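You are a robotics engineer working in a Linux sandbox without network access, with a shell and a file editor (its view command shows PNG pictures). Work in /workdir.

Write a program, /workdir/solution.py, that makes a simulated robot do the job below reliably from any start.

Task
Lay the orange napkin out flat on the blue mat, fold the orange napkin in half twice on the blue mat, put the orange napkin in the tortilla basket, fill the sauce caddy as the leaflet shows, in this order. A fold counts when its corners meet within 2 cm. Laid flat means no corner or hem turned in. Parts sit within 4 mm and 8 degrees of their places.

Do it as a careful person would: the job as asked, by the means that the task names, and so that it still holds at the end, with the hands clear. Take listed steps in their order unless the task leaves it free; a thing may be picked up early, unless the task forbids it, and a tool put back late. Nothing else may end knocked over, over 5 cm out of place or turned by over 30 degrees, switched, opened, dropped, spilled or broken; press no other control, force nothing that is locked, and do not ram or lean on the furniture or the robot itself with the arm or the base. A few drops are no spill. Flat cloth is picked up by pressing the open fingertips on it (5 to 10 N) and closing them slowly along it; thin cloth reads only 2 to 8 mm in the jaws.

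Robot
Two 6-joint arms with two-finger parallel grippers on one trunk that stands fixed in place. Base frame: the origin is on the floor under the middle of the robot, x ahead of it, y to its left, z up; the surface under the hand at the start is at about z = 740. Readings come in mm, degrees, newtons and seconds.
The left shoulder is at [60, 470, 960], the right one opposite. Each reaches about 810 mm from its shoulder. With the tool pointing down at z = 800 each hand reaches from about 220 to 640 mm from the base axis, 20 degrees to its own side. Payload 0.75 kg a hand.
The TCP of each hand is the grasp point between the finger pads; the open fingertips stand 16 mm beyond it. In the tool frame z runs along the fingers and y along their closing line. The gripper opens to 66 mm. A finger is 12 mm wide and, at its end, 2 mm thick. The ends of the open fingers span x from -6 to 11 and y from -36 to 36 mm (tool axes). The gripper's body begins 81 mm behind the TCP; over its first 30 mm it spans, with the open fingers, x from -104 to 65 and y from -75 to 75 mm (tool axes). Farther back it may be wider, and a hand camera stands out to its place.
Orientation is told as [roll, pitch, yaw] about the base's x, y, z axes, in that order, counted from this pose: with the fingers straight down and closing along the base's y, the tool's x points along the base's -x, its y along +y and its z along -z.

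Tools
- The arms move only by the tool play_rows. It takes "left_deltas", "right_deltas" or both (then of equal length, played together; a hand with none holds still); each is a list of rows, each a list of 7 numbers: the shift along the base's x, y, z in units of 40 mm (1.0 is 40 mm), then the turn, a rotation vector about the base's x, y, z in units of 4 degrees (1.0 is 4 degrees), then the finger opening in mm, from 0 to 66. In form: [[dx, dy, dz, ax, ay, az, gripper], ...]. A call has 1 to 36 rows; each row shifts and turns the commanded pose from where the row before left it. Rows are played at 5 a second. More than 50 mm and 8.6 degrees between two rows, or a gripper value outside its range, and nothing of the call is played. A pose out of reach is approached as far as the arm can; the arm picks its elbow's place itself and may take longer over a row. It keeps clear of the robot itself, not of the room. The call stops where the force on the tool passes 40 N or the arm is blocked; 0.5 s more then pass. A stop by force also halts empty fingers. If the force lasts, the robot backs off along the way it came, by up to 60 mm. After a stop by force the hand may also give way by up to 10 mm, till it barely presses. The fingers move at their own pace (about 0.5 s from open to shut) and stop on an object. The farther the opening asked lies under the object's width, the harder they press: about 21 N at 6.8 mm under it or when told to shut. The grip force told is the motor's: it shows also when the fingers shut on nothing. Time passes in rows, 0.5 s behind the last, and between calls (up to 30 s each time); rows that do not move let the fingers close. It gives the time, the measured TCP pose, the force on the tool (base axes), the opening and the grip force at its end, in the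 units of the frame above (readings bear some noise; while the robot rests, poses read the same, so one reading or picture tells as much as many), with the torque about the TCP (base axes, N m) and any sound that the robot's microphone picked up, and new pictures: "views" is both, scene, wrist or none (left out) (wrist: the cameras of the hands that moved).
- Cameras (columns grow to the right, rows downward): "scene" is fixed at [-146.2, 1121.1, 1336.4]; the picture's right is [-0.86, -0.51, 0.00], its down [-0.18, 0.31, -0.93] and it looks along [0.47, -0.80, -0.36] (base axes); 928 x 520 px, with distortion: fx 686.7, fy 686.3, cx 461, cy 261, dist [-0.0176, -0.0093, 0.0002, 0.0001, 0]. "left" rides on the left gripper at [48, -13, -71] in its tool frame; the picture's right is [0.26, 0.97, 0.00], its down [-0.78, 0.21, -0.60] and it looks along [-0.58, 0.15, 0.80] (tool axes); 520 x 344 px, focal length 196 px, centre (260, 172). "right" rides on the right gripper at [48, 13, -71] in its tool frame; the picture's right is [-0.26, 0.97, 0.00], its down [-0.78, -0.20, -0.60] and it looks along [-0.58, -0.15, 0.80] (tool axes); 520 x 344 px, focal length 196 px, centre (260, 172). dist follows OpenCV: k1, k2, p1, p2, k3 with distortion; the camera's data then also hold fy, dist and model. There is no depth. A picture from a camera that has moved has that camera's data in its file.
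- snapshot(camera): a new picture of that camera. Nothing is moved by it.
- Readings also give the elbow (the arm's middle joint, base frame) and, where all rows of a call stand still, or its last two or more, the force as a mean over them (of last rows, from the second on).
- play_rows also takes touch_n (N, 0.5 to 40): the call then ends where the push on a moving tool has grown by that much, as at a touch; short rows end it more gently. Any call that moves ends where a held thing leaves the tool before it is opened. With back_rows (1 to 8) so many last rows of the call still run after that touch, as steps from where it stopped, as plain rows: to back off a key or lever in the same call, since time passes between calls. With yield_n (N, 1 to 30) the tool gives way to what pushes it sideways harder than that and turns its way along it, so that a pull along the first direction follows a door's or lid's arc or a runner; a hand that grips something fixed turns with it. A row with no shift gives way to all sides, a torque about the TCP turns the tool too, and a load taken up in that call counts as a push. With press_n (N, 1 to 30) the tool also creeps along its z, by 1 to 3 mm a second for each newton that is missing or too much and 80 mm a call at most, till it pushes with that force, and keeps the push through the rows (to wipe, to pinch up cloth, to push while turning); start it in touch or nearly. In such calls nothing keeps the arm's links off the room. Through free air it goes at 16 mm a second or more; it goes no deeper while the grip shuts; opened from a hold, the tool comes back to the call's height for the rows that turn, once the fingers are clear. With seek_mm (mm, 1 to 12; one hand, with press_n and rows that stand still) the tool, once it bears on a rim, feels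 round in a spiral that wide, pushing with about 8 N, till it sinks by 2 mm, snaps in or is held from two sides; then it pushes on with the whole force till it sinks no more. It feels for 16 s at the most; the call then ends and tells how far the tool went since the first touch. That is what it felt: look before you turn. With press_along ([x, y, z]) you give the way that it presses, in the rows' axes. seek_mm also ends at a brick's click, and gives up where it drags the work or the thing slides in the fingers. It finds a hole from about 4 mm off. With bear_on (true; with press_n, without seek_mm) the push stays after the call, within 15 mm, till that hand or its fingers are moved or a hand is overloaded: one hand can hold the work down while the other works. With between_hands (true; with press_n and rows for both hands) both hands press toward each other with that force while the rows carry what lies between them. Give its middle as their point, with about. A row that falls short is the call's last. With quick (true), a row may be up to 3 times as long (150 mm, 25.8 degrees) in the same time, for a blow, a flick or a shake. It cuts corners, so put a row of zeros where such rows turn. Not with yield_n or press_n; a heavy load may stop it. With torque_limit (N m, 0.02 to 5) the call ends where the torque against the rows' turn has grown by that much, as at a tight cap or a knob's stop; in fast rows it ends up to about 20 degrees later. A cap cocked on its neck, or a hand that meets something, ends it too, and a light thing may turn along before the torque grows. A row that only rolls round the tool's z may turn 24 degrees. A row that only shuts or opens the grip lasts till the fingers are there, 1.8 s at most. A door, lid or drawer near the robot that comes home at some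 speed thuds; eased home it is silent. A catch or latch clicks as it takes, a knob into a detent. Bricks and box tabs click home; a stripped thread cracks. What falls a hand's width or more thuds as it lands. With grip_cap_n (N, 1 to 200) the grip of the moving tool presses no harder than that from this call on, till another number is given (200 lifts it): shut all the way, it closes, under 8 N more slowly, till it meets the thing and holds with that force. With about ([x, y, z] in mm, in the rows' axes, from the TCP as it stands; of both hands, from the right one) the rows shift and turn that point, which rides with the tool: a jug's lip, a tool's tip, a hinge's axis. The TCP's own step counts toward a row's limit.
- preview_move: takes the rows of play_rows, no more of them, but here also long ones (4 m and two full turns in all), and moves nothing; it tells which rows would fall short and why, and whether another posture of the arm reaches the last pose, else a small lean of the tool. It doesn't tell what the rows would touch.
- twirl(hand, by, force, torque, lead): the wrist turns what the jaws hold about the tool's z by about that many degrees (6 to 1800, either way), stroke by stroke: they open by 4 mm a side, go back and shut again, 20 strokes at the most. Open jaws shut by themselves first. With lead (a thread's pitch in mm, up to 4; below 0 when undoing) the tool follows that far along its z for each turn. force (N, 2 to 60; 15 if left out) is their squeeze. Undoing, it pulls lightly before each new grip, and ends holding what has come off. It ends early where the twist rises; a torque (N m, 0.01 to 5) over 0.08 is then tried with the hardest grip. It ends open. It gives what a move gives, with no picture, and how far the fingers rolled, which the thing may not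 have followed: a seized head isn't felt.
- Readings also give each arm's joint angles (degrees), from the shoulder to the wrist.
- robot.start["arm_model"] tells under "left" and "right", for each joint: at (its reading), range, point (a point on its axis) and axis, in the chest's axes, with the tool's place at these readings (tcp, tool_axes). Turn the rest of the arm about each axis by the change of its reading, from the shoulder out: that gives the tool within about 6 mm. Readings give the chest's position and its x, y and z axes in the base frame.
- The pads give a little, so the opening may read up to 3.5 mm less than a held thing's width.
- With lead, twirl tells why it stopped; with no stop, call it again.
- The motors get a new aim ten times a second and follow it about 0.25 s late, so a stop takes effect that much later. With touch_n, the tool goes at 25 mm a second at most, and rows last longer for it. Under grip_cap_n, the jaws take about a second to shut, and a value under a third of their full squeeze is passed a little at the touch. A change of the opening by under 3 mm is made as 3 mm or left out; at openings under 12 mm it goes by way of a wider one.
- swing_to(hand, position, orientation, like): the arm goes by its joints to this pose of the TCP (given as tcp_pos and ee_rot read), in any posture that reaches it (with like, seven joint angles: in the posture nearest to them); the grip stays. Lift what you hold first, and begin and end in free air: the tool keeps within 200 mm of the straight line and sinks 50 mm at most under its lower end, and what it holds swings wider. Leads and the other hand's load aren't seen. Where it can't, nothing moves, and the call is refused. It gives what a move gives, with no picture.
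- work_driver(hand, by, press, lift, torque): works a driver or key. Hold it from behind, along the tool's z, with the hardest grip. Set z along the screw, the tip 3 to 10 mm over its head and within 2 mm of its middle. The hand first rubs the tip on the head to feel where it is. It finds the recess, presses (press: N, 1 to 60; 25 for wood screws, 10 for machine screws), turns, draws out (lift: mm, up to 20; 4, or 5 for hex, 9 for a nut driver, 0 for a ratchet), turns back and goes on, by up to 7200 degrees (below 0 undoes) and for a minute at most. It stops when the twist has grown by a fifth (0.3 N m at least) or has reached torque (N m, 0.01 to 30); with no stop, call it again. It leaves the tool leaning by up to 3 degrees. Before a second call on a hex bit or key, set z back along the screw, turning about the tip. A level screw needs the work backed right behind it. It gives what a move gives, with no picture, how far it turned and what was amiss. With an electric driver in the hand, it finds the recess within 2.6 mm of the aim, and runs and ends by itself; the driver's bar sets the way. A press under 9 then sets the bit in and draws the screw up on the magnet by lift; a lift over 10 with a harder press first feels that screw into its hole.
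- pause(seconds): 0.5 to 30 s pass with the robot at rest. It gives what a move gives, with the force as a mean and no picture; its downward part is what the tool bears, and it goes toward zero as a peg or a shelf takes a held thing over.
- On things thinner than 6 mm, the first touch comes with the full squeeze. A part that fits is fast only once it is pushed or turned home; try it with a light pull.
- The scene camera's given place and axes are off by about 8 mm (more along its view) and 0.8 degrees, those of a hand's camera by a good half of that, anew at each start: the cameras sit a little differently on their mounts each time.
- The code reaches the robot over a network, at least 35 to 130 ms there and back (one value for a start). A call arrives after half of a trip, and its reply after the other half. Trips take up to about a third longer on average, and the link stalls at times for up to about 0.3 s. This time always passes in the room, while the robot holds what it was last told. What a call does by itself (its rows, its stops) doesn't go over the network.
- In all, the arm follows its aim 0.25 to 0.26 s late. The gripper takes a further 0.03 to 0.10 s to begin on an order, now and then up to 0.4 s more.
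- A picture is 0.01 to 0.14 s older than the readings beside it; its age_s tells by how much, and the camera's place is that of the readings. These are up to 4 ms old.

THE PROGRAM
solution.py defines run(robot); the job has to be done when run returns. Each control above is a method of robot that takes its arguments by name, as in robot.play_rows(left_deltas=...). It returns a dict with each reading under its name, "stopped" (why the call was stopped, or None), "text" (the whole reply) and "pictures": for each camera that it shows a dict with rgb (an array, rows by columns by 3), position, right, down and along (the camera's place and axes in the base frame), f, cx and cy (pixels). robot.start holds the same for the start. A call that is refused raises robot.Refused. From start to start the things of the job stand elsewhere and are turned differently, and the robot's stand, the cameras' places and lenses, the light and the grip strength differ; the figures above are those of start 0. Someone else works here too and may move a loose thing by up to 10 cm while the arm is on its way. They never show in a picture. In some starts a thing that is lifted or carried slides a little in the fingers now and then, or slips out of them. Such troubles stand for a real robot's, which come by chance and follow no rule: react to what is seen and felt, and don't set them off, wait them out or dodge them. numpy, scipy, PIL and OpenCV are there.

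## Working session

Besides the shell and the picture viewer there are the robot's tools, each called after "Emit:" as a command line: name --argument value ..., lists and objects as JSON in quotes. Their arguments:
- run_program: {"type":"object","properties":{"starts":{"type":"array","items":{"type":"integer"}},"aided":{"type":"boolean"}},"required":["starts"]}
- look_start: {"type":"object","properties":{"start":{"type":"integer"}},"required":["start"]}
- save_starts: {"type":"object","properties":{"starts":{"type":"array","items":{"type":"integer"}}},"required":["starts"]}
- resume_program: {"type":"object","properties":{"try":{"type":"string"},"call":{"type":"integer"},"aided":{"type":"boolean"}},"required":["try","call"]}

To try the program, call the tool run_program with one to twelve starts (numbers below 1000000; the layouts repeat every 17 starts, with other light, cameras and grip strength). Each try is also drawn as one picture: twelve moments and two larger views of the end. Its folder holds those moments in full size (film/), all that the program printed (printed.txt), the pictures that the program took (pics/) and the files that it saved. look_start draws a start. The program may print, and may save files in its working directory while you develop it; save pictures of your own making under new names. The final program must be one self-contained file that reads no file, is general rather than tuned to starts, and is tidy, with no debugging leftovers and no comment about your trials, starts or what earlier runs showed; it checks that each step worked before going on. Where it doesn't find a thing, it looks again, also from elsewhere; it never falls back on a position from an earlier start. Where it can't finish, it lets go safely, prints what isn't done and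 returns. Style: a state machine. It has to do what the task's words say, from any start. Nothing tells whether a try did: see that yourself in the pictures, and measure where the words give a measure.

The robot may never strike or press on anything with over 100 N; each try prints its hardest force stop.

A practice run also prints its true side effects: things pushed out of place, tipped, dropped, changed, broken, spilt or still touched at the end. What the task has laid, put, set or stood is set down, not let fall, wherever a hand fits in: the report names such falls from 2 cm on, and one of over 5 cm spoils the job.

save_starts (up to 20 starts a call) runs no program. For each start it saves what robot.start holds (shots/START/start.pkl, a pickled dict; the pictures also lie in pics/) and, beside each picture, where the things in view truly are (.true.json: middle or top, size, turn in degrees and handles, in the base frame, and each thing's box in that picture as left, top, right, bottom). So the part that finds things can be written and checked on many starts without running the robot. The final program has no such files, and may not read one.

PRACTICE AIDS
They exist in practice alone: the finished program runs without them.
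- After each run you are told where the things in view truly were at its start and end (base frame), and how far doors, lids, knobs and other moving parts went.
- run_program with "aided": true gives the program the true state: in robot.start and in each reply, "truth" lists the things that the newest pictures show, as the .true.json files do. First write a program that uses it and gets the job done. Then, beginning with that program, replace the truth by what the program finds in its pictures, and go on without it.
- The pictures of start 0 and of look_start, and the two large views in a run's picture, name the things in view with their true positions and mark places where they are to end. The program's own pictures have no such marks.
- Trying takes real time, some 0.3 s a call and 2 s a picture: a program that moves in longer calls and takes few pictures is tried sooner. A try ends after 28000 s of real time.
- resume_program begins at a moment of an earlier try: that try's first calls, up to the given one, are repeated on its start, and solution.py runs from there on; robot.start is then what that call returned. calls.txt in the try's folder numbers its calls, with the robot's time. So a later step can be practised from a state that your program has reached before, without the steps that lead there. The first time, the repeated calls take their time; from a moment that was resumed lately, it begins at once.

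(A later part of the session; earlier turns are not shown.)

```bash
cd /workdir; cat src/g_napkin.py
```

```text
# ---------------------------------------------------------------- spreading the napkin

class Spreader:
    """Lays the napkin out by lifting it at two tips, again and again, until these are two corners."""

    def __init__(self, hands):
        self.hands, self.rig, self.room = hands, hands.rig, hands.room
        self.home = self.room.mat[:2] + [-25, 36]    # the middle of the spread napkin
        self.shuns = []                              # points where taking hold led nowhere
        self.stalls = 0                              # two-handed lifts in a row that left it doubled

    def improve(self, sheet):
        """Lift the napkin and lay it down once more; false if no part of it is in reach."""
        self.stalls = self.stalls + 1 if sheet.area < 0.6 * SIZE ** 2 else 0
        if self.lies_on_mat(sheet) and self.stalls <= 3 and self.spread(sheet):
            return True
        self.stalls = 0
        return self.draw_out(sheet)

    def lies_on_mat(self, sheet):
        return mat_distance(sheet.middle, self.room.mat) < 20

    def shunned(self, point):
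        return sum(norm(point - other) < 35 for other in self.shuns[-4:])

    def well_placed(self, sheet):
        near_left, near_right, far_right, far_left = sheet.corners
        skew = bearing(far_left + far_right - near_left - near_right)
        return (abs(skew) < 12 and np.all(np.abs(sheet.corners.mean(0) - self.home) < [35, 25])
                and mat_distance(sheet.corners, self.room.mat).max() < 2)

    def take(self, grabs, stances):
        """Pinch and lift a little; lets go again unless every hand holds cloth."""
        hands = self.hands
        if hands.pinch(grabs, stances):
            self.rig.move({side: pose(tip + 25 * UP, pace=13) for side, tip in hands.tips().items()})
        if hands.holding():
            self.shuns.clear()
            return True
        note('untaken')  # dev
        self.shuns += [grab.point for side, grab in grabs.items() if self.rig.arms[side].width <= HELD]
        hands.set_down(12, 45)
        return False

    def draw_out(self, sheet, depth=26.0):
        """Lift the napkin by one tip and draw it out across the mat; false if no tip is in reach."""
        order = sorted(sheet.tips, key=lambda tip: 70 * self.shunned(sheet.inside(tip, depth)[0])
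                       - norm(sheet.outline[tip] - sheet.middle) - 80 * sheet.cornerness(tip))
        spots = [sheet.inside(tip, depth) for tip in order] + [(sheet.middle, along(0))]
        for point, inward in spots:
            for side in HANDS[::1 if point[1] > self.room.mat[1] - 20 else -1]:
                grabs = {side: Grab(point, inward, 46, strict=45)}
                stances = self.hands.plan(grabs)
                if stances:
                    note('one', side=side, xy=point)  # dev
                    if self.take(grabs, stances):
                        self.hands.carry([({side: at(self.rig.tip(side), 900)}, 45)])
                        self.trail(side)
                    return True
        return False

    def trail(self, side):
        """Let the napkin hang from one hand, then trail it onto the mat."""
        hands, sign = self.hands, self.rig.arms[side].sign
        hands.headings[side] = -45 * sign
        first, last = self.room.mat[:2] + [-170, -90 * sign], self.room.mat[:2] + [125, 140 * sign]
        if hands.carry([({side: at(self.room.mat[:2] + [0, 150 * sign], 1170)}, 45)]):
            hands.carry([({side: at(first + share * (last - first), z)}, 42)
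                         for share, z in ((0, 1170), (0.15, 1090), (0.6, 900), (1, MAT_Z + 14))])
        hands.release(50)

    def pairs(self, sheet):
        """Pairs of tips, those first that are most like two corners with a hem between them."""
        ranked = []
        for pair in itertools.combinations(sheet.tips, 2):
            span = sheet.outline[pair[0]] - sheet.outline[pair[1]]
            length, hem = norm(span), sheet.hem_between(*pair)
            if length > 150:
                score = hem + 0.4 * min(length, SIZE) - 1.5 * max(length - SIZE - 10, 0)
                score += 30 * abs(span[1]) / length - 80 * (length < 250 and sheet.area > 0.58 * SIZE ** 2)
                score += sum(100 * sheet.cornerness(tip) - 60 * self.shunned(sheet.outline[tip]) for tip in pair)
                ranked.append((-score, pair, hem))
        return [entry[1:] for entry in sorted(ranked)[:8]]

    @staticmethod
    def grabs_for(sheet, pair, hem):
        """Ways to take two tips, one in each hand: (grabs, turn that squares them, penalty)."""
        for tips in (pair, pair[::-1]):
            left, right = sheet.outline[list(tips)]
            leftward = unit(left - right)
            swing = wrap(90 - bearing(leftward))
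            if abs(swing) > 112:
                continue
            yield {side: Grab(*sheet.inside(tip, 25), 46) for side, tip in zip(HANDS, tips)}, swing, 4.0
            if hem > 0.6 * norm(left - right) and min(sheet.bend[list(tips)]) > 55:
                inward = across(leftward) * np.sign(across(leftward) @ (sheet.middle - left))
                edges = [sheet.outline[norm(sheet.outline - point + 8 * inward).argmin()]
                         for point in (left - 12 * leftward, right + 12 * leftward)]
                yield {side: Grab.at_edge(edge, inward, 27, still=False)
                       for side, edge in zip(HANDS, edges)}, swing, 0.0

    def spread(self, sheet):
        """Take two tips, let the napkin hang taut between them and lay it out; false if none will do."""
        for pair, hem in self.pairs(sheet):
            options = []
            for grabs, swing, penalty in self.grabs_for(sheet, pair, hem):
                stances = self.hands.plan(grabs)
                if stances:
                    cost = sum(stance[0] for stance in stances.values()) + (swing / 70) ** 2 + penalty
                    options.append((cost, grabs, stances, swing))
            if options:
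                _, grabs, stances, swing = min(options, key=lambda option: option[0])
                note('two', a=grabs['left'].point, b=grabs['right'].point, hem=hem, psi=swing, edge=grabs['left'].by_edge, way=1)  # dev
                if self.take(grabs, stances):
                    self.lay_out(swing, grabs["left"].by_edge)
                return True
        return False

    def lay_out(self, swing, by_edge):
        """Hang the napkin squarely in front of the robot and trail it onto the mat."""
        rig, hands = self.rig, self.hands
        tips, widest = hands.tips(), (135 if by_edge else 131)
        half = min(norm(tips["left"] - tips["right"]) / 2, widest) - 8

        def both(x, z):
            return {side: at(self.home + [x, arm.sign * half], z) for side, arm in rig.arms.items()}

        held = hands.carry([({side: at(tip, 860) for side, tip in tips.items()}, 45)])
        for side in HANDS:
            hands.headings[side] += swing
        if held and hands.carry([(both(-100, 1110), 45)]):
            half = self.draw_taut(widest) - 2
            note('taut', span=2 * half + 4)  # dev
            if OPT['shake']:  # dev
                hands.shake([0, 0, 60])  # dev
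            end = SIZE / 2 - 28
            if hands.holding() and hands.carry(
                    [(both(end - 400, 1110), 45), (both(end - 205, 932), 40), (both(end - 40, 790), 40),
                     (both(end, MAT_Z + (DROP_HEIGHT if by_edge else 18)), 20)]):
                hands.release()
                return
        self.after_slip()

    def draw_taut(self, widest):
        """The hands part until they feel the pull; gives half their distance."""
        rig = self.rig
        rig.move({side: pose(rig.tip(side) + [0, 3 * arm.sign, 0], pace=4) for side, arm in rig.arms.items()})
        rest = widest - norm(rig.tip("left") - rig.tip("right")) / 2
        if rest > 2:
            steps = int(np.ceil(rest / 5))
            rig.play({side: [[0, arm.sign * rest / steps / 40, 0, 0, 0, 0, 0]] * steps
                      for side, arm in rig.arms.items()}, touch_n=4)
        return norm(rig.tip("left") - rig.tip("right")) / 2

    def after_slip(self):
        """Bring down what is still held."""
        hands = self.hands
        note('slip', why=self.rig.stopped)  # dev
        hands.forget_empty()
        if len(hands.headings) == 1 and hands.tips().popitem()[1][2] > MAT_Z + 110:
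            self.trail(*hands.headings)
        elif hands.headings:
            hands.carry([({side: at(tip, MAT_Z + 16) for side, tip in hands.tips().items()}, 30)])
            hands.release(50)


# ---------------------------------------------------------------- folding the napkin and putting it away

HALF = 146.0    # from the hems to the crease of a true fold


class Folder:
    """Folds a spread napkin far to near, then left to right, and draws it into the basket."""

    def __init__(self, hands, flat):
        self.hands, self.rig = hands, hands.rig
        self.margins = flat.margins()
        self.left, self.right = flat.corners[:2]    # the near corners of the lowest layer
        self.reach = OPT['reach2']                  # into the doubled edge, for the second fold

    def axes(self):
        """Directions on the napkin: away from the robot, and to the right."""
        rightward = unit(self.right - self.left)
        return across(rightward), rightward

    def covers(self, sheet, quarters):
        """Whether the napkin lies where it should, about as large as so many quarters of it."""
        if not 0.82 < sheet.area / (quarters * HALF ** 2) < 1.25:
            return False
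        away, rightward = self.axes()
        square = np.array([[0, -quarters], [0, 0], [1, 0], [1, -quarters]]) * HALF
        return norm(sheet.corners - self.right - square @ [away, rightward]).max() < 36

    def pinch(self, grabs):
        """Gives the stances in which the hands hold these edges, or None with the hands free."""
        stances = self.hands.plan(grabs)
        if stances and self.hands.pinch(grabs, stances):
            return stances
        self.hands.release(45)
        return None

    def follow(self, ways):
        """Move the held edges; if that fails, sets them down and gives false."""
        if self.rig.move(ways) and self.hands.holding():
            return True
        note('lost', why=self.rig.stopped)  # dev
        self.hands.set_down(DROP_HEIGHT, 60)
        return False

    def fold_once(self, flat):
        """Both hands bring the far hem onto the near one."""
        rig, (away, rightward) = self.rig, self.axes()
        inward = {"left": rightward, "right": -rightward}
        grabs = {side: Grab.at_edge(corner + 13 * inward[side], -away, 25, roll=3
                                    , still=OPT['still1']  # dev
                                    )
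                 for side, corner in zip(HANDS, flat.corners[:1:-1])}
        stances = self.pinch(grabs)
        if not stances:
            return False
        starts = {side: tip[:2] for side, tip in self.hands.tips().items()}

        def arc(*stops):
            ways = {}
            for side, corner, far in zip(HANDS, (self.left, self.right), flat.corners[:1:-1]):
                end = corner + (starts[side] - far) @ rightward * rightward + 32 * away
                ways[side] = [pose(at(starts[side] + share * (end - starts[side]), MAT_Z + height),
                                   tool(stances[side][1]), pace=pace) for share, height, pace in stops]
            return ways

        if not self.follow(arc((0.08, 22, 14), (0.3, 78, 28), (0.58, 92, 28))):
            return False
        seen = [Sheet([rig.view(side)], corner, half=90).outer_corner(corner, away, inward[side])
                for side, corner in zip(HANDS, (self.left, self.right))]
        note('mid1', l=None if seen[0] is None else seen[0] - self.left, r=None if seen[1] is None else seen[1] - self.right)  # dev
        self.left, self.right = (old if new is None else new for old, new in zip((self.left, self.right), seen))
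        ways = arc((0.85, 55, 28), (1, DROP_HEIGHT, 15))
        if not self.follow(ways):
            return False
        rig.settle({side: way[-1][:2] for side, way in ways.items()}, tries=1)
        note('over1', _tips=self.hands.tips(), _low=(self.left, self.right))  # dev
        self.hands.release()
        return True

    def misses_once(self, halved):
        """For each hand: the top layer's corner on its side, and the way from there to the lower one."""
        (away, rightward), misses = self.axes(), {}
        for side, corner, crease, inward in zip(HANDS, (self.left, self.right), halved.corners[:1:-1],
                                                (rightward, -rightward)):
            guess = corner + 2 * ((crease - corner) @ away - HALF) * away
            top = halved.top_corner(guess, away, inward, (self.margins["far"], self.margins[side]))
            top = halved.within(top, HANDS.index(side), away, inward)
            misses[side] = top, corner - top
            note('miss1', side=side[0], guess=corner - guess, miss=corner - top)  # dev
        return misses

    def square_once(self, misses):
        """Draw the top layer's corners onto the lower ones."""
        away, rightward = self.axes()
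        self.hands.nudge({
            side: (top + (26 if shift @ away < 2 else 85) * away + 26 * inward, shift)
            for (side, (top, shift)), inward in zip(misses.items(), (rightward, -rightward)) if norm(shift) > 3.5})

    def fold_twice(self, halved):
        """The left hand turns the left half over like a page; false if it has not got both layers."""
        rig, (away, rightward), reach = self.rig, self.axes(), self.reach
        self.reach = min(reach + 6, 42)
        corner = halved.outer_corner(self.left, away, rightward)
        corner = self.left if corner is None else corner
        stances = self.pinch({"left": Grab.at_edge(corner + 18 * away, rightward, reach, roll=OPT['roll2'])})
        if not stances:
            return False
        start, middle = rig.tip("left")[:2], (self.left + self.right) / 2
        length = norm(start - middle)

        def swing(angle, radius, height, yaw):
            level = np.sqrt(radius ** 2 - height ** 2) * along(angle)
            return pose(at(middle + level @ [-rightward, away], MAT_Z + height),
                        tool(stances["left"][1] + yaw), pace=22)

        if not self.follow({"left": [swing(12, length - 14, 14, 0), swing(17, length - 28, 32, 0)]}):
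            return False
        left_behind = Sheet([rig.view("left")], corner, half=120).share(corner + 3 * (away + rightward), away, rightward)
        note('mid2', behind=float(left_behind), w=rig.arms['left'].width)  # dev
        if left_behind > 0.5:
            rig.move({"left": pose(at(start, MAT_Z + 20), pace=14)})
            self.hands.release()
            return False
        beside = (start - corner) @ away - 6
        end = pose(at(self.right + beside * away - (reach + 6) * rightward, MAT_Z + DROP_HEIGHT),
                   tool(stances["left"][1]), pace=15)
        if not self.follow({"left": [swing(40, 0.92 * length, 56, 25), swing(92, 0.98 * length, 53, 55),
                                     swing(125, length, 45, 40), swing(152, length, 35, 20), end]}):
            return False
        rig.settle({"left": end[:2]}, tries=1)
        note('over2', _tips=self.hands.tips(), _low=(self.left, self.right))  # dev
        self.hands.release()
        return True

    def miss_twice(self, folded):
        """The top layer's corner, and the way from there to the lowest one."""
        away, rightward = self.axes()
        guess = self.right + 2 * ((folded.corners[0] - self.right) @ rightward + HALF) * rightward
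        top = folded.top_corner(guess, away, -rightward, (self.margins["near"], self.margins["left"]))
        top = folded.within(top, 1, away, -rightward)
        note('miss2', guess=self.right - guess, miss=self.right - top, outer=folded.corners[1] - self.right)  # dev
        return top, self.right - top

    def square_twice(self, top, shift):
        away, rightward = self.axes()
        depths = [26 if shift @ inward < 2 else 80 for inward in (away, -rightward)]
        self.hands.nudge({"right": (top + np.dot(depths, [away, -rightward]), shift)})

    def put_away(self, folded, basket):
        """Take the napkin by its spine and trail it over the rim into the basket."""
        rig, (near_left, near_right, far_right, far_left) = self.rig, folded.corners
        inward = unit(near_right + far_right - near_left - far_left)
        spine = folded.outline[norm(folded.outline - (near_left + far_left) / 2).argmin()]
        stances = self.pinch({"left": Grab.at_edge(spine, inward, OPT['reach3'], roll=6)})
        if not stances:
            return False
        start, ahead = rig.tip("left")[:2], along(90 + basket[2])
        end = basket[:2] + (HALF / 2 - OPT['reach3'] + 10) * ahead
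        guides = np.array([start, start - 110 * inward, end - 170 * ahead, end])
        tail, way = start + 90 * inward, []
        for u in np.linspace(0, 1, 15)[1:]:
            point = np.dot([(1 - u) ** 3, 3 * u * (1 - u) ** 2, 3 * u * u * (1 - u), u ** 3], guides)
            pull = unit(point - tail)
            tail = point - 90 * pull
            height = np.interp(norm(end - point), [0, 25, 110, 190, 300], [20, 32, OPT['h3'], OPT['h3'], 24])
            way.append(pose(at(point, MAT_Z + height), tool(stances["left"][1] + wrap(bearing(pull) - bearing(-inward))),
                            pace=22))
        if not self.follow({"left": way[:3]}):  # dev
            return False  # dev
        rig.picture('left'); note('mid3', w=rig.arms['left'].width); way = way[3:]  # dev
        if not self.follow({"left": way}):
            return False
        rig.picture('left'); note('over3')  # dev
        self.hands.release(50)
        return True


def lies_folded_in(sheet, basket):
    return (0.82 < sheet.area / HALF ** 2 < 1.25 and np.abs(sheet.sides() - HALF).max() < 18
            and np.abs((sheet.corners - basket[:2]) @ turn2(basket[2])).max() < BASKET_HALF)
```

```bash
cd /workdir; cat src/e_sheet.py src/m_job.py
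```

```text
# ---------------------------------------------------------------- the napkin as it lies

SIZE = 300.0              # of the napkin
CELL = 2.0                # size of a cell of the top view
PITCH = 40.0              # of the pale stripes
MARGINS = (23.0, 35.0)    # from a hem to the middle of the first pale stripe


class Sheet:
    """The napkin seen from above: its outline, and which parts of that are true hems."""

    def __init__(self, views, centre, half=280.0, z=MAT_Z + 1.5):
        steps = np.arange(-half, half + 1, CELL)
        self.origin = np.asarray(centre[:2]) - half
        grid = np.stack(np.meshgrid(steps + centre[0], steps + centre[1], [z]), -1)[:, :, 0]
        warmth, pale, straw, weight = [], [], [], []
        for view in views:
            pixels = view.project(grid)
            image = balanced(view)
            red, green, blue = (sample(image[..., c], pixels) + 3 for c in range(3))
            sharpness = norm(view.project(grid + [1, 0, 0]) - pixels) * norm(
                view.project(grid + [0, 1, 0]) - pixels)
            weight.append(view.sees(pixels) * (red + green + blue > 110) * sharpness ** 2)
            warmth.append(np.minimum((red - blue) / (red + blue) + 0.12,
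                                     (red - green) / (red + green) + 0.035))
            pale.append(np.minimum(green / red, 1))
            straw.append((green - blue > 0.52 * (red - blue)) & (green > 1.28 * blue) & (red > green)
                         & (sample(view.rgb[..., 0], pixels) < 248) & (weight[-1] > 0))
        weight = np.array(weight)
        self.known = weight.sum(0) > 0
        self.pale = (weight * pale).sum(0) / (weight.sum(0) + 1e-12)
        warmth = np.where(weight > 0, warmth, 1).min(0)
        basket = cv2.morphologyEx(np.any(straw, 0).astype(np.uint8), cv2.MORPH_OPEN, np.ones((9, 9)))
        self.mask = self.largest_piece(self.known & (warmth > 0) & ~cv2.dilate(basket, np.ones((5, 5))).astype(bool))
        self.area = self.mask.sum() * CELL ** 2
        if self.area > 0:
            self.middle = self.place(np.argwhere(self.mask)[:, ::-1].mean(0))
            self.trace()

    def place(self, cells):
        return self.origin + CELL * np.asarray(cells)

    def read(self, image, points):
        return sample(image.astype(np.float32), (points - self.origin) / CELL)

    def largest_piece(self, cloth):
        """The piece with the most orange and pale in it, with its holes filled."""
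        cloth = cv2.morphologyEx(cloth.astype(np.uint8), cv2.MORPH_OPEN, np.ones((2, 2)))
        count, labels = cv2.connectedComponents(cloth)
        orange = np.bincount(labels[self.pale < 0.68], minlength=count)
        orange[0] = 0
        mask = np.zeros_like(cloth)
        if orange.max() * CELL ** 2 > 2500:
            piece = (labels == orange.argmax()).astype(np.uint8)
            cv2.drawContours(mask, cv2.findContours(piece, cv2.RETR_EXTERNAL, 1)[0], -1, 1, -1)
        return mask

    def trace(self):
        """The outline at even steps, anticlockwise; its bends, hems and tips."""
        fine = cv2.resize(cv2.GaussianBlur(self.mask * 255, (0, 0), 0.8), None, fx=2, fy=2)
        contour = max(cv2.findContours((fine > 127).astype(np.uint8), cv2.RETR_EXTERNAL, 1)[0], key=len)
        points = self.place((contour[::-1, 0] - 0.5) / 2)
        points = gaussian_filter1d(points, 1.5, axis=0, mode="wrap")
        way = np.r_[0, np.cumsum(norm(np.diff(points, axis=0)))]
        even = np.arange(0, way[-1], CELL)
        self.outline = np.column_stack([np.interp(even, way, part) for part in points.T])
        ahead = np.roll(self.outline, -12, 0) - self.outline
        behind = self.outline - np.roll(self.outline, 12, 0)
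        self.bend = wrap(bearing(ahead.T) - bearing(behind.T))
        self.hem = self.find_hems()
        peaks = (self.bend == maximum_filter1d(self.bend, 21, mode="wrap")) & (self.bend > 28)
        self.tips = np.flatnonzero(peaks)

    def find_hems(self):
        """A hem has a stripe running beside it at the right distance; a crease mostly has not."""
        tangent = np.roll(self.outline, -7, 0) - np.roll(self.outline, 7, 0)
        tangent /= norm(tangent)[:, None] + 1e-9
        inward = across(tangent.T).T
        depths = np.arange(7, 52, 2.0)
        points = (self.outline[:, None, None] + depths[:, None, None] * inward[:, None, None]
                  + np.linspace(-14, 14, 8)[:, None] * tangent[:, None, None])
        profile = np.percentile(self.read(self.pale, points), 30, axis=2)
        inside = self.read(self.mask, points).mean((1, 2)) > 0.8
        dark, light = np.percentile(self.pale[self.mask > 0], [20, 92])
        stripe = np.max([profile[:, np.abs(off) <= 2].max(1) - np.maximum(
            profile[:, (off <= -10) & (off > -26)].mean(1), profile[:, off >= 10].mean(1))
            for off in depths - np.array(MARGINS)[:, None]], 0)
        hem = inside & (stripe > 0.45 * (light - dark))
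        return median_filter(hem.astype(np.uint8), 11, mode="wrap") > 0

    def hem_between(self, first, second):
        """The length of true hem on a nearly straight stretch of outline between two tips."""
        count, length = len(self.outline), 0.0
        for a, b in ((first, second), (second, first)):
            stretch = np.arange(a, a + (b - a) % count) % count
            if len(stretch) * CELL < 1.15 * norm(self.outline[a] - self.outline[b]):
                length = max(length, self.hem[stretch].sum() * CELL)
        return length

    def cornerness(self, tip):
        """How much a tip of the outline looks like one of the napkin's own corners."""
        low, high = sorted(self.hem[(tip + way * np.arange(8, 26)) % len(self.hem)].mean()
                           for way in (-1, 1))
        square = abs(self.bend[tip] - 88) < 30
        return (0.6 * low + 0.4 * high) * square + 0.3 * min(self.bend[tip] / 90, 1.2)

    def inside(self, tip, depth):
        """The point that lies so far inside a tip of the outline, and the way in."""
        point = self.outline[tip]
        cells = self.place(np.argwhere(self.mask)[:, ::-1])
        inward = unit(cells[norm(cells - point) < 45].mean(0) - point)
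        return point + depth * inward, inward

    def corners(self):
        """Where the straight sides meet: near left, near right, far right, far left."""
        axes = turn2(wrap(cv2.minAreaRect(np.float32(self.outline))[2], 90))
        corners = []
        for signs in np.array([[-1, 1], [-1, -1], [1, -1], [1, 1]]):
            points = self.outline @ axes * signs
            corner = points[points.sum(1).argmax()].copy()
            for axis in (0, 1, 0, 1):
                back = corner[1 - axis] - points[:, 1 - axis]
                side = points[(back > 14) & (back < 60) & (points[:, axis] > corner[axis] - 45), axis]
                corner[axis] = np.median(side) if len(side) else corner[axis]
            corners.append(axes @ (corner * signs))
        return np.array(corners)

    def sides(self):
        """Lengths of the near, right, far and left side."""
        return norm(np.roll(self.corners, -1, 0) - self.corners)

    def blunt(self):
        """How far the outline stays away from each corner."""
        return norm(self.outline - self.corners[:, None]).min(1)

    def hemmed(self):
        """For each half of each side, the share that is true hem."""
        ends = np.linspace(self.corners, np.roll(self.corners, -1, 0), 22, axis=1)[:, 2:-2]
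        nearest = norm(self.outline - ends[..., None, :]).argmin(-1)
        return self.hem[nearest].reshape(8, -1).mean(1)

    def share(self, point, first, second, reach=14.0):
        """The share of cloth in the small square that these two directions span from a point."""
        steps = np.linspace(0, reach, 6)
        return self.read(self.mask, point + steps[:, None, None] * first + steps[:, None] * second).mean()

    def outer_corner(self, guess, first, second):
        """The outline's corner near a guess, or None; `first` and `second` lead into the cloth."""
        steps, corner = np.arange(-30, 31, 1.0), guess
        for normal, tangent in ((first, second), (second, first)) * 2:
            lines = corner + np.arange(10, 42, 4.0)[:, None, None] * tangent + steps[:, None] * normal
            cloth = self.read(self.mask, lines) > 0.5
            good = cloth.any(1) & ~cloth[:, 0] & (self.read(self.known, lines).min(1) > 0.5)
            if good.sum() < 4:
                return None
            corner = corner + (np.median(steps[cloth.argmax(1)][good]) - 0.5) * normal
        return corner

    def top_corner(self, guess, first, second, margins):
        """The top layer's corner near a guess, told by the stripes that run beside its two hems."""
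        pale = np.where(cv2.erode(self.mask, np.ones((3, 3))) > 0, self.pale, np.median(self.pale[self.mask > 0]))
        offsets, slopes = np.arange(-PITCH / 2, PITCH / 2, 0.5), np.arange(-0.2, 0.21, 0.02)
        run, lines = np.arange(14, 95, 4.0), []
        for normal, tangent, margin in zip((first, second), (second, first), margins):
            depth = margin + offsets[:, None, None] + slopes[:, None] * (run - 50)
            score = sum(weight * self.read(pale, guess + (depth + stripe)[..., None] * normal
                                           + run[:, None] * tangent).mean(-1)
                        for stripe, weight in ((0, 1), (PITCH, 0.6)))
            score = gaussian_filter(score, (3, 1), mode=("wrap", "nearest"))
            row, column = np.unravel_index(score.argmax(), score.shape)
            lines.append((offsets[row], slopes[column]))
        (offset_a, slope_a), (offset_b, slope_b) = lines
        depths = np.linalg.solve([[1, -slope_a], [-slope_b, 1]], [offset_a - 50 * slope_a, offset_b - 50 * slope_b])
        return guess + depths @ [first, second]

    def within(self, point, number, first, second):
        """The point, moved in as far as it lies beyond the two sides that meet at that corner."""
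        return point + np.maximum((self.corners[number] - point) @ np.c_[first, second], 0) @ [first, second]

    def margins(self):
        """Of a spread napkin: how far the first stripes lie from the near, far, left and right hem."""
        near_left, near_right, far_right, far_left = self.corners
        axes = np.array([unit(far_left + far_right - near_left - near_right),
                         unit(near_right + far_right - near_left - far_left)])
        shift = sum(axes @ (self.top_corner(corner, *axes * np.c_[signs], [np.mean(MARGINS)] * 2) - corner)
                    for corner, signs in zip(self.corners, ([1, 1], [1, -1], [-1, -1], [-1, 1])))
        (near, far), (left, right) = (MARGINS[::-1] if part > 0 else MARGINS for part in shift)
        return {"near": near, "far": far, "left": left, "right": right}

    def is_flat(self):
        return (self.area > 0.89 * SIZE ** 2 and np.abs(self.sides() - SIZE + 6).max() < 20
                and self.blunt().max() < 14 and self.hemmed().min() > 0.5)


def balanced(view):
    """The picture with the camera's colour cast taken out, judged by the green table."""
    image = view.rgb.astype(np.float32)
    table = is_table(smooth(view.rgb)) & (view.free > 0) & (image.max(2) < 250)
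    if table.sum() < 2000:
        return image
    colour = np.median(image[table], 0)
    return image * TABLE_COLOUR * colour[1] / colour


TABLE_COLOUR = np.array([0.82, 1.0, 0.77], np.float32)


# ---------------------------------------------------------------- the job

STEPS = ("lay the napkin out flat", "fold the napkin in half twice", "put the napkin in the basket",
         "fill the sauce caddy")
# Spots to look at for the napkin and the basket, and other places from which to look for the rest.
SPOTS = np.array([(630, 300), (370, 340), (520, 450), (680, 100), (290, 150), (450, -350)], float)
SHIFTS = [(0, 0, 0), (30, 45, -15), (-20, -50, 10)]


class Job:
    """A state machine: each state does one step or one check, and gives the next state."""

    # How often each state may be entered.
    LIMITS = {"calibrate": 3, "look_around": 3, "spread": 45, "fold_once": 8, "check_halved": 30,
              "fold_twice": 12, "check_folded": 24, "put_away": 8, "check_basket": 12,
              "take_stock": 14, "fill": 22, "check_caddy": 3}

    def __init__(self, robot):
        self.robot, self.rig = robot, Rig(robot)
        self.hands = self.spreader = self.folder = self.filler = None
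        self.napkin = self.basket = None    # as they were last seen
        self.done = 0                       # how many of the STEPS
        self.visits = dict.fromkeys(self.LIMITS, 0)
        self.repeats = 0                    # how often the state has followed on itself

    def run(self, state=None):
        state = state or self.calibrate
        try:
            while state:
                name = state.__name__
                state = enter(self, state)  # dev
                name = state.__name__  # dev
                self.visits[name] += 1
                if self.visits[name] > self.LIMITS[name]:
                    raise Trouble(f"too many tries at '{name.replace('_', ' ')}'")
                following = state()
                self.repeats = self.repeats + 1 if following == state else 0
                state = following
        except (Trouble, self.robot.Refused) as trouble:
            self.give_up(trouble)

    def give_up(self, trouble):
        """Set down what is held, lift the hands and tell what is left."""
        try:
            if self.hands:
                self.hands.set_down()
                self.filler.put_back()
                self.hands.withdraw()
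        except self.robot.Refused as refusal:
            print(f"The hands could not be withdrawn: {refusal}")
        print(f"Stopped: {trouble}. Not done: {'; '.join(STEPS[self.done:])}.")
        if self.done == 3:
            print(f"Not in the caddy: {', '.join(self.filler.waiting) or 'unknown'}.")

    # ------------------------------------------------------------ finding things

    def on_mat(self):
        self.napkin = Sheet(self.hands.survey(), self.hands.room.mat, half=300)
        note('look', st=self.st, area=self.napkin.area / 900, **(dict(sides=self.napkin.sides(), blunt=self.napkin.blunt(), hem=self.napkin.hemmed()) if self.napkin.area > 15000 else {}))  # dev
        return self.napkin

    def find_napkin(self):
        """The napkin, on the mat or anywhere round it."""
        napkin = self.on_mat()
        if napkin.area and self.spreader.lies_on_mat(napkin):
            return napkin
        for spot in [napkin.middle, *SPOTS] if napkin.area else SPOTS:
            for _ in range(2):
                napkin = Sheet([self.hands.look_at(spot)], spot, half=220, z=MAT_Z + 8)
                note('heap', area=napkin.area / 900)  # dev
                if not napkin.area or norm(napkin.middle - spot) < 70:
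                    break
                spot = napkin.middle
            if napkin.area:
                return napkin
        raise Trouble("the napkin is not to be seen")

    def find_basket(self):
        """Look for the basket from more and more places; true once it is found."""
        views = []
        for spot in [SPOTS[1] if self.basket is None else self.basket[:2], *SPOTS[:5]]:
            views.append(self.hands.look_at(spot))
            basket = find_basket(views)
            if basket is not None:
                self.basket = basket
                self.hands.room.posts["basket"] = basket_posts(basket)
                note('basket', at=basket)  # dev
                return True
        return False

    # ------------------------------------------------------------ the states

    def calibrate(self):
        mat = survey(self.rig, lift=25 * self.repeats)
        if mat is None:
            return self.calibrate
        self.hands = Hands(self.rig, Room(self.rig.arms, mat))
        self.spreader, self.filler = Spreader(self.hands), Filler(self.hands)
        note('cal', mat=mat, _arms={h: a.errors for h, a in self.rig.arms.items()})  # dev
        return self.look_around

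    def look_around(self):
        """Learn what stands round the mat, so as to keep clear of it."""
        if not self.filler.take_stock(SHIFTS[self.repeats]) and self.repeats < 2:
            return self.look_around
        if not self.find_basket():
            raise Trouble("the basket is not to be seen")
        return self.spread

    def spread(self):
        self.done = 0
        napkin = self.find_napkin()
        if napkin.is_flat() and self.spreader.well_placed(napkin):
            self.done, self.folder = 1, Folder(self.hands, napkin)
            return self.fold_once
        if not self.spreader.improve(napkin):
            raise Trouble("the napkin is out of reach")
        return self.spread

    def fold_once(self):
        return self.check_halved if self.folder.fold_once(self.napkin) else self.spread

    def check_halved(self):
        """Measure the first fold, and draw its corners together if they are not."""
        napkin = self.on_mat()
        if not self.folder.covers(napkin, 2):
            return self.spread
        misses = self.folder.misses_once(napkin)
        if max(norm(shift) for _, shift in misses.values()) < 5 + 2 * self.repeats:
            return self.fold_twice
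        if self.repeats == 3:
            return self.spread
        self.folder.square_once(misses)
        return self.check_halved

    def fold_twice(self):
        return self.check_folded if self.folder.fold_twice(self.napkin) else self.check_halved

    def check_folded(self):
        """Measure the second fold, and draw its corners together if they are not."""
        napkin = self.on_mat()
        if not self.folder.covers(napkin, 1):
            return self.spread
        top, shift = self.folder.miss_twice(napkin)
        if norm(shift) < 5 + 2 * self.repeats:
            self.done = 2
            return self.put_away
        if self.repeats == 3:
            return self.spread
        self.folder.square_twice(top, shift)
        return self.check_folded

    def put_away(self):
        if not self.find_basket():
            raise Trouble("the basket is not to be seen")
        return self.check_basket if self.folder.put_away(self.napkin, self.basket) else self.check_folded

    def check_basket(self):
        """The napkin must lie in the basket, still folded."""
        napkin = Sheet([self.hands.look_at(self.basket[:2], back=0)], self.basket, half=180, z=BASKET_FLOOR + 4)
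        note('inbasket', area=napkin.area / 900, **(dict(sides=napkin.sides(), blunt=napkin.blunt(), off=(napkin.corners - self.basket[:2]) @ turn2(self.basket[2])) if napkin.area else {}))  # dev
        if not lies_folded_in(napkin, self.basket):
            return self.spread
        self.done = 3
        return self.take_stock

    def take_stock(self):
        self.hands.rig.move({"left": self.hands.parked("left")})
        found = self.filler.take_stock(SHIFTS[self.repeats % len(SHIFTS)])
        return self.fill if found else self.take_stock

    def fill(self):
        if not self.filler.set_next():
            return self.take_stock
        return self.fill if self.filler.waiting else self.check_caddy

    def check_caddy(self):
        if not self.filler.all_stand(SHIFTS[self.repeats]):
            return self.check_caddy
        self.done = 4
        self.hands.withdraw()
        print("Done: the napkin lies folded in the basket and the caddy is filled.")
        return None


def run(robot):
    Job(robot).run()
```

```bash
cd /workdir; cat src/z_dev.py dev/f1.py dev/build.sh dev/lib.py
```

```text
# ======== development harness ========
import pickle, os, time, sys, re, traceback, io, zlib, glob
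class Rec:
    def __init__(s, robot):
        globals()['REC']=s; s._r=robot; s.start=robot.start; s.Refused=robot.Refused; s.truth={}; s.n=0; s.f=open('log.pkl','wb'); s.txt=open('dev.txt','w',buffering=1); s.t=0
        s.num=int(re.search(r'start(\d+)',os.getcwd()).group(1)); s.keep('start',{},robot.start)
    def keep(s,name,k,r):
        for t in r.get('truth',[]) or []: s.truth[t['name']+('T' if 'top' in t else '')]=t
        q=dict(r); q['pictures']={c:dict(p,rgb=cv2.imencode('.jpg',p['rgb'][...,::-1],[cv2.IMWRITE_JPEG_QUALITY,98,cv2.IMWRITE_JPEG_SAMPLING_FACTOR,cv2.IMWRITE_JPEG_SAMPLING_FACTOR_444])[1].tobytes()) for c,p in (r.get('pictures') or {}).items()}
        s.put(name,k,q)
    def put(s,name,k,q): pickle.dump((s.n,name,k,q),s.f); s.f.flush()
    def say(s,*a): print(*a,file=s.txt)
    def mark(s,name,**k): s.put('mark',dict(k,name=name),{}); s.say('==',name,' '.join('%s=%s'%(a,str(np.round(b,1).tolist() if isinstance(b,(np.ndarray,float)) else b).replace(' ','')) for a,b in k.items() if not a.startswith('_')),s.state() if name in('look','inbasket','heap','over1','over2','over3','mid3') else '')
    def state(s):
        n=s.truth.get('orange napkin')
        if not n: return ''
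        c=np.array(n['own_corners']); D=norm(c[:,None,:2]-c[None,:,:2])
        return 'C%s P%s o%s'%(str(c.astype(int).tolist()).replace(' ',''),str(np.sort(D[np.triu_indices(4,1)]).round().astype(int).tolist()).replace(' ',''),n['lies_open'])
    def corners(s): return np.array(s.truth['orange napkin']['own_corners'])
    def __getattr__(s,name):
        def f(**k):
            t=time.time(); r=getattr(s._r,name)(**k); s.n+=1; s.keep(name,k,r); s.t=r.get('t') or s.t
            n=[x for x in r.get('truth',[]) or [] if 'napkin' in x['name']]
            s.say(s.n,name[:5],'w%.0f'%(time.time()-t),'t',r.get('t'),{a:b for a,b in k.items() if 'deltas' not in a and a!='views'} or '',r.get('stopped') or '',*re.findall(r'(\w+) hand out of reach.*?\((.*?;.*?)\)',r.get('text','')),
                  *['%s %s %s F%s w%s'%(h[0],np.round(r[h+'_tcp_pos']).astype(int),np.round(r[h+'_ee_rot']).astype(int),np.round(r[h+'_force']).astype(int),r[h+'_gripper_width']) for h in HANDS if h+'_deltas' in k and h+'_tcp_pos' in r],
                  'C %s %s'%(str(np.array(n[0]['own_corners'],int).tolist()).replace(' ',''),n[0]['lies_open']) if n else '', r.get('sound') or '')
            return r
        return f
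def note(name,**k): REC.mark(name,**k)
class _P(pickle.Pickler):
    def persistent_id(s,o):
        if o is globals().get('REC'): return 'robot'
        if isinstance(o,type) and o.__name__ in ('Job','Rig','Arm','Room','Hands','Spreader','Folder','Filler','Sheet','View','Grab'): return 'cls:'+o.__name__
class _U(pickle.Unpickler):
    def persistent_load(s,p): return globals().get('REC') if p=='robot' else globals()[p[4:]]
def thaw(b): return _U(io.BytesIO(zlib.decompress(b))).load()
def redirect(job,name): return name
def enter(job,state):
    globals()['JOB']=job
    name=redirect(job,state.__name__); job.st=name
    keep=job.rig.reply; job.rig.reply={k:v for k,v in keep.items() if k!='pictures'}
    nap=job.napkin
    if name not in('fold_once','fold_twice','put_away'): job.napkin=None
    b=io.BytesIO(); _P(b).dump(job); job.napkin=nap
    note('state',to=name,n=REC.n,t=REC.t,_job=zlib.compress(b.getvalue(),1))
    return getattr(job,name)
_move=Rig.move
def _watched(rig,ways,*a,**k):
    job=globals().get('JOB')
    if not job or not job.hands: return _move(rig,ways,*a,**k)
    room=job.hands.room; W=in_step(ways); P={s:x.pose() for s,x in rig.arms.items()}; gr=999; ga=rig.closest(ways)
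    but=job.filler.waiting[0] if job.st=='fill' and job.filler.waiting else None
    for n in range(max(map(len,W.values()))):
        Q=dict(P)
        for s,w in W.items(): Q[s]=(P[s][0] if w[n][1] is None else w[n][1],P[s][1] if w[n][0] is None else np.array(w[n][0],float)); Q[s]=(rig.arms[s].leaned(Q[s][1],Q[s][0]),Q[s][1])
        for u in np.linspace(0,1,7)[1:]:
            for s in W: gr=min(gr,room.gap(rig.arms[s].balls(turn(turn_of(Q[s][0]@P[s][0].T)*u)@P[s][0],P[s][1]+(Q[s][1]-P[s][1])*u,40),but))
        P=Q
    if ga<15 or gr<3: REC.say('   !! gap arms %.0f room %.0f'%(ga,gr))
    r=_move(rig,ways,*a,**k)
    e={s[0]:np.round(rig.tip(s)-P[s][1],1).tolist() for s in W if norm(rig.tip(s)-P[s][1])>5}
    if e: REC.say('   miss',e)
    return r
Rig.move=_watched
def resume(robot,src,call):
    "the job of an earlier try as it was at that call"
    L=[]; f=open(glob.glob(f'/workdir/runs/{src}')[0]+'/log.pkl','rb')
    while True:
        try: L.append(pickle.load(f))
        except Exception: break
    k=[k for n,name,k,r in L if name=='mark' and k['name']=='state' and n==call][-1]
    st=dict(L[0][3]); st.update({a:v for a,v in robot.start.items() if a!='arm_model'}); robot.start=st
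    robot=Rec(robot); job=thaw(k['_job'])
    robot.mark('cal',mat=job.hands.room.mat,_arms={h:a.errors for h,a in job.rig.arms.items()})
    robot.run=int(re.search(r'/(\d+)_start',os.getcwd()).group(1))
    return job,getattr(job,k['to'])
def redirect(job,name):
    if name=='spread':
        job.redo=getattr(job,'redo',0)+(job.st not in('spread','look_around'))
        if job.redo>1 or job.done>=2 or REC.t>300 or job.visits['spread']>=11: print('napkin left',job.st,REC.t,REC.state()); return 'take_stock'
    if name in('fold_once','put_away','take_stock') : print(name,job.visits['spread'],REC.t,REC.state())
    if name=='fold_twice' and job.visits[name]>=3: return 'take_stock'
    if name=='take_stock' and job.visits[name]>=4: raise Trouble('enough')
    return name
def run(robot):
    global OPT
    robot=Rec(robot); v=robot.num
    OPT=dict(shake=v%2,still1=v//2%2,roll2=(8,14)[v//4%2],reach2=(28,36)[v%2],reach3=(25,35)[v//2%2],h3=(65,95)[v%3==0]); robot.say(OPT)
    job=Job(robot)
    try: job.run()
    except Exception:
        robot.say(traceback.format_exc()); print('CRASH',traceback.format_exc()[-300:])
        if job.done<3 and job.hands: job.hands.set_down(); job.run(job.take_stock)
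#!/bin/bash
# build.sh [experiment file] : dev build;  build.sh final : clean build
cd /workdir
if [ "$1" == final ]; then cat src/[a-y]_*.py | grep -v '# dev$' > solution.py; grep -n 'OPT\|note(' solution.py | grep -v 'def note\|\.note(' ; else cat src/[a-y]_*.py src/z_dev.py $1 > solution.py; fi
python3 -m py_compile solution.py && wc -l solution.py
import glob, pickle, json, sys, os
for _f in sorted(glob.glob('/workdir/src/[a-y]_*.py')): exec(compile(open(_f).read(),_f,'exec'))
sys.path.insert(0,'/workdir/dev')
from mont import mont
np.set_printoptions(precision=1,suppress=True,linewidth=200)
def start_of(s): return pickle.load(open(f'/workdir/shots/{s}/start.pkl','rb'))
def truth(s):
    T={}
    for c in ['scene','left','right']:
        for t in json.load(open(f'/workdir/shots/{s%17}/pics/000_{c}.true.json'))['things']:
            T[t['name']+('T' if 'top' in t else '')]=t
    return T
def read_log(d):
    f=open(glob.glob(f'/workdir/runs/{d}')[0]+'/log.pkl','rb'); L=[]
    while True:
        try: L.append(pickle.load(f))
        except Exception: return L
def dec(p): return dict(p,rgb=np.ascontiguousarray(cv2.imdecode(np.frombuffer(p['rgb'],np.uint8),1)[...,::-1]))
class Run:
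    "replays a log: views[(call,cam)], marks"
    def __init__(s,d):
        s.dir=glob.glob(f'/workdir/runs/{d}')[0]; s.L=read_log(d); s.num=int(s.dir.split('start')[1].split('_')[0]); s.marks=[(n,k) for n,name,k,r in s.L if name=='mark']
        cal=[k for n,k in s.marks if '_arms' in k]
        st=s.L[0][3]
        if 'arm_model' not in st: st=start_of(s.num%17)
        s.arms={h:Arm(h,st) for h in HANDS}
        if cal:
            for h in HANDS: s.arms[h].errors=cal[-1]['_arms'][h]
            s.mat=cal[-1]['mat']
        s.raws={}; s.corners={}; s.replies={}; s.poses={}; c=None
        for n,name,k,r in s.L:
            if name=='mark': continue
            s.replies[n]=r
            if 'left_tcp_pos' in r:
                for a in s.arms.values(): a.note(r)
            s.poses[n]={h:a.pose() for h,a in s.arms.items()}
            for t in r.get('truth') or []:
                if 'napkin' in t['name']: c=np.array(t['own_corners'])
            s.corners[n]=c
            for cam,p in r['pictures'].items(): s.raws[n,cam]=s.arms[cam].raw(p) if cam in HANDS else p
    def view(s,n,cam):
        p=dec(s.raws[n,cam])
        return s.arms[cam].view(p) if cam in HANDS else View(p,np.c_[p['right'],p['down'],p['along']],p['position'])
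    def bgr(s,n,cam): return np.ascontiguousarray(dec(s.raws[n,cam])['rgb'][...,::-1])
    def at(s,name): return [n for n,k in s.marks if k['name']==name]
def topview(v,x0=200,x1=720,y0=-320,y1=280,res=1.5,z=744):
    X,Y=np.meshgrid(np.arange(x1,x0,-res),np.arange(y1,y0,-res),indexing='ij')
    px=v.project(np.stack([X,Y,np.full_like(X,z)],-1)).astype(np.float32)
    im=cv2.remap(np.ascontiguousarray(v.rgb[...,::-1]),px[...,0],px[...,1],cv2.INTER_LINEAR)
    return im,(lambda p:(int(round((y1-p[1])/res)),int(round((x1-p[0])/res))))
def draw_sheet(sh,views,corners=None,res=1.4,half=250,extra=None):
    c=sh.origin+ (sh.mask.shape[0]-1)*CELL/2
    acc=0;W=0
    X,Y=np.meshgrid(np.arange(c[0]+half,c[0]-half,-res),np.arange(c[1]+half,c[1]-half,-res),indexing='ij'); G=np.stack([X,Y,X*0+743.5],-1)
    for v in views:
        px=v.project(G); w=v.sees(px)*(norm(v.project(G+[1,0,0])-px)*norm(v.project(G+[0,1,0])-px))**4; px=px.astype(np.float32)
        acc=acc+w[...,None]*cv2.remap(np.ascontiguousarray(v.rgb[...,::-1]),px[...,0],px[...,1],cv2.INTER_LINEAR); W=W+w
    im=(acc/(W[...,None]+1e-15)).astype(np.uint8); f=lambda p:(int(round((c[1]+half-p[1])/res)),int(round((c[0]+half-p[0])/res)))
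    if sh.area:
        for p,h in zip(sh.outline,sh.hem): cv2.circle(im,f(p),1 if h else 0,(0,255,0) if h else (0,0,0),-1)
        for i in sh.tips: cv2.circle(im,f(sh.outline[i]),2,(255,255,0),-1)
    if corners is not None:
        for p in corners: cv2.circle(im,f(p),4,(0,0,255),1)
    for p in (extra if extra is not None else []): cv2.drawMarker(im,f(p),(255,0,255),cv2.MARKER_CROSS,12,2)
    return im
```

```bash
cd /workdir; for s in 20 21 22; do echo "## $s"; head -3 runs/026_start$s/dev.txt | grep shake; awk '/to=fold_once/{p=1} /to=take_stock/{p=0} p' runs/026_start$s/dev.txt | grep '^==' | grep -v '== state' | cut -c1-330 | head -22; done
```

```text
## 20
{'shake': 0, 'still1': 0, 'roll2': 14, 'reach2': 28, 'reach3': 25, 'h3': 65}
== pinch l=(1.2,36,'E') r=(1.6,36,'E') 
== mid1 l=None r=None 
== over1  C[[274,147,761],[274,-140,760],[293,-140,778],[295,146,778]] P[19,21,286,287,287,288] o0.5
== look st=check_halved area=50.5 sides=[293.0,153.0,295.0,149.0] blunt=[8.1,5.6,2.7,3.8] hem=[0.6,0.8,1.0,1.0,1.0,1.0,1.0,1.0] C[[273,148,759],[270,-141,755],[276,-142,751],[277,147,763]] P[4,6,288,289,289,290] o0.49
== miss1 side=l guess=[-12.9,0.0] miss=[-10.9,0.4] 
== miss1 side=r guess=[-14.8,0.0] miss=[-11.8,0.1] 
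== nudged l=[-11.0,0.0] r=[-12.0,0.0] 
== look st=check_halved area=49.8 sides=[295.0,150.9,295.4,147.6] blunt=[4.6,2.0,3.9,2.0] hem=[1.0,1.0,1.0,1.0,0.0,0.0,1.0,1.0] C[[269,153,749],[266,-142,743],[262,-139,743],[265,149,758]] P[5,6,288,291,292,295] o0.5
== miss1 side=l guess=[-4.9,0.0] miss=[-0.9,-1.6] 
== miss1 side=r guess=[-10.4,0.0] miss=[-0.3,-2.0] 
== pinch l=(1.6,39,'S') 
== mid2 behind=0.0 w=1.6 
== over2  C[[265,-107,767],[266,-142,743],[263,-141,743],[260,-106,777]] P[3,5,34,35,35,36] o0.25
== look st=check_folded area=25.8 sides=[149.7,154.8,147.7,155.0] blunt=[6.0,3.7,3.8,2.2] hem=[1.0,0.8,0.0,0.3,0.0,0.3,0.0,0.0] C[[263,-119,756],[266,-142,743],[263,-141,743],[260,-135,750]] P[3,7,9,16,22,23] o0.25
== miss2 guess=[-0.0,-8.6] miss=[3.6,-9.0] outer=[-3.6,0.6] 
== nudged r=[4.0,-9.0] 
== look st=check_folded area=25.7 sides=[149.4,152.7,150.4,151.9] blunt=[2.8,2.2,3.8,2.7] hem=[1.0,1.0,1.0,1.0,1.0,1.0,1.0,1.0] C[[268,-133,754],[266,-142,743],[264,-145,743],[260,-140,750]] P[4,6,6,9,11,13] o0.26
== miss2 guess=[-0.0,-0.3] miss=[-2.1,2.2] outer=[-1.0,-3.2] 
== basket at=[386.0,370.0,9.0] 
== pinch l=(1.6,36,'S') 
== mid3 w=1.6 C[[267,-40,754],[260,-64,743],[259,-60,744],[258,-54,749]] P[4,6,10,17,22,25] o0.24
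== over3  C[[296,320,757],[293,292,748],[289,298,748],[288,304,755]] P[6,7,13,18,23,28] o0.25
## 21
{'shake': 1, 'still1': 0, 'roll2': 14, 'reach2': 36, 'reach3': 25, 'h3': 95}
== pinch l=(1.5,36,'E') r=(1.5,36,'E') 
== mid1 l=None r=None 
== over1  C[[274,-149,750],[293,-142,774],[278,139,779],[258,141,755]] P[20,20,281,285,288,290] o0.49
== look st=check_halved area=49.1 sides=[294.0,146.8,290.4,150.3] blunt=[5.2,4.2,0.5,1.8] hem=[1.0,1.0,0.9,0.6,1.0,0.9,1.0,1.0] C[[274,-149,750],[282,-138,753],[259,137,747],[256,142,752]] P[6,14,276,281,286,292] o0.49
== miss1 side=l guess=[-18.2,-1.4] miss=[-10.0,-1.3] 
== miss1 side=r guess=[-13.2,-1.0] miss=[-13.6,-4.1] 
== nudged l=[-10.0,-1.0] r=[-14.0,-4.0] 
== look st=check_halved area=47.4 sides=[294.1,144.9,290.4,146.8] blunt=[5.6,8.2,1.2,4.1] hem=[1.0,1.0,1.0,0.7,0.0,0.0,1.0,1.0] C[[273,-149,750],[267,-142,747],[246,134,748],[253,142,749]] P[9,11,277,284,284,292] o0.48
== miss1 side=l guess=[-2.2,-0.2] miss=[-0.3,-0.2] 
== miss1 side=r guess=[-1.1,-0.1] miss=[-1.7,-0.1] 
== pinch l=(1.7,47,'S') 
== mid2 behind=0.0 w=1.7 
== over2  C[[273,-150,749],[267,-143,745],[259,-108,777],[270,-102,774]] P[9,13,36,41,44,48] o0.26
== look st=check_folded area=26.4 sides=[159.5,149.0,156.8,150.3] blunt=[4.1,10.0,1.3,4.7] hem=[1.0,1.0,0.4,0.0,0.7,1.0,0.0,0.7] C[[273,-149,750],[267,-143,745],[264,-129,755],[267,-115,757]] P[8,14,14,22,28,35] o0.26
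== miss2 guess=[1.9,-23.5] miss=[3.6,-16.8] outer=[-2.1,-1.9] 
== nudged r=[4.0,-17.0] 
== look st=check_folded area=25.0 sides=[149.1,149.6,150.6,149.4] blunt=[2.3,9.6,2.0,2.5] hem=[1.0,0.6,0.0,0.6,0.8,1.0,1.0,1.0] C[[273,-150,749],[267,-143,745],[263,-134,757],[268,-122,757]] P[9,10,13,19,21,28] o0.26
== miss2 guess=[0.1,-1.5] miss=[-0.1,-11.9] outer=[-0.8,-2.4] 
== nudged r=[-0.0,-12.0] 
== look st=check_folded area=24.8 sides=[147.9,149.9,147.5,150.1] blunt=[1.8,9.0,2.1,2.8] hem=[1.0,1.0,1.0,0.6,0.8,1.0,1.0,1.0] C[[273,-151,747],[265,-144,744],[264,-139,757],[269,-135,756]] P[5,6,10,11,15,16] o0.25
== miss2 guess=[-0.3,3.6] miss=[-3.4,-0.1] outer=[-0.3,-3.7] 
== basket at=[390.0,338.0,6.0] 
## 22
{'shake': 0, 'still1': 1, 'roll2': 14, 'reach2': 28, 'reach3': 35, 'h3': 65}
== pinch l=(1.8,36,'S') r=(1.6,36,'S') 
== mid1 l=None r=None 
== over1  C[[291,162,778],[280,-120,775],[258,-134,743],[263,154,757]] P[26,29,275,282,288,298] o0.5
== look st=check_halved area=50.9 sides=[291.3,154.6,295.4,153.8] blunt=[8.5,6.1,3.7,2.4] hem=[0.0,0.0,0.9,1.0,1.0,1.0,1.0,1.0] C[[276,162,751],[264,-127,755],[259,-135,743],[264,154,757]] P[9,14,281,289,289,297] o0.5
== miss1 side=l guess=[-16.4,0.7] miss=[-11.8,-1.5] 
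== miss1 side=r guess=[-28.2,1.2] miss=[-16.7,0.2] 
== nudged l=[-12.0,-1.0] r=[-17.0,0.0] 
== look st=check_halved area=49.5 sides=[293.4,150.7,295.4,149.3] blunt=[3.9,6.2,2.3,1.2] hem=[0.8,1.0,1.0,1.0,1.0,1.0,1.0,1.0] C[[264,160,751],[250,-124,752],[256,-136,746],[260,156,751]] P[6,13,280,284,292,296] o0.49
== miss1 side=l guess=[-6.1,0.3] miss=[-0.5,-0.0] 
== miss1 side=r guess=[-18.1,0.7] miss=[-4.4,0.0] 
== pinch l=(8.6,39,'S') 
== lost why=None 
== look st=check_halved area=50.2 sides=[302.7,150.6,297.7,149.5] blunt=[7.8,6.7,5.5,3.9] hem=[1.0,1.0,1.0,1.0,1.0,1.0,1.0,1.0] C[[266,170,747],[249,-120,753],[256,-136,746],[259,156,751]] P[16,17,276,290,292,306] o0.5
== miss1 side=l guess=[-6.3,0.3] miss=[-3.0,-9.5] 
== miss1 side=r guess=[-16.4,0.7] miss=[-3.8,-4.4] 
== nudged l=[-3.0,-9.0] r=[-4.0,-4.0] 
== look st=check_halved area=49.8 sides=[295.6,152.5,295.4,149.2] blunt=[4.8,8.0,4.7,1.9] hem=[1.0,1.0,1.0,1.0,1.0,1.0,1.0,1.0] C[[263,163,748],[247,-123,750],[256,-136,747],[259,157,749]] P[7,16,280,286,293,299] o0.5
== miss1 side=l guess=[-6.9,0.3] miss=[-0.4,-1.5] 
== miss1 side=r guess=[-16.4,0.7] miss=[-1.8,-0.6] 
== pinch l=(7.5,45,'S') 
== mid2 behind=0.7 w=1.6 
== look st=check_halved area=49.9 sides=[311.9,149.6,300.2,146.3] blunt=[6.3,17.5,6.8,5.6] hem=[1.0,0.9,0.2,1.0,0.7,1.0,1.0,1.0] C[[268,176,756],[237,-106,741],[256,-136,746],[258,157,746]] P[21,36,264,284,293,312] o0.5
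```

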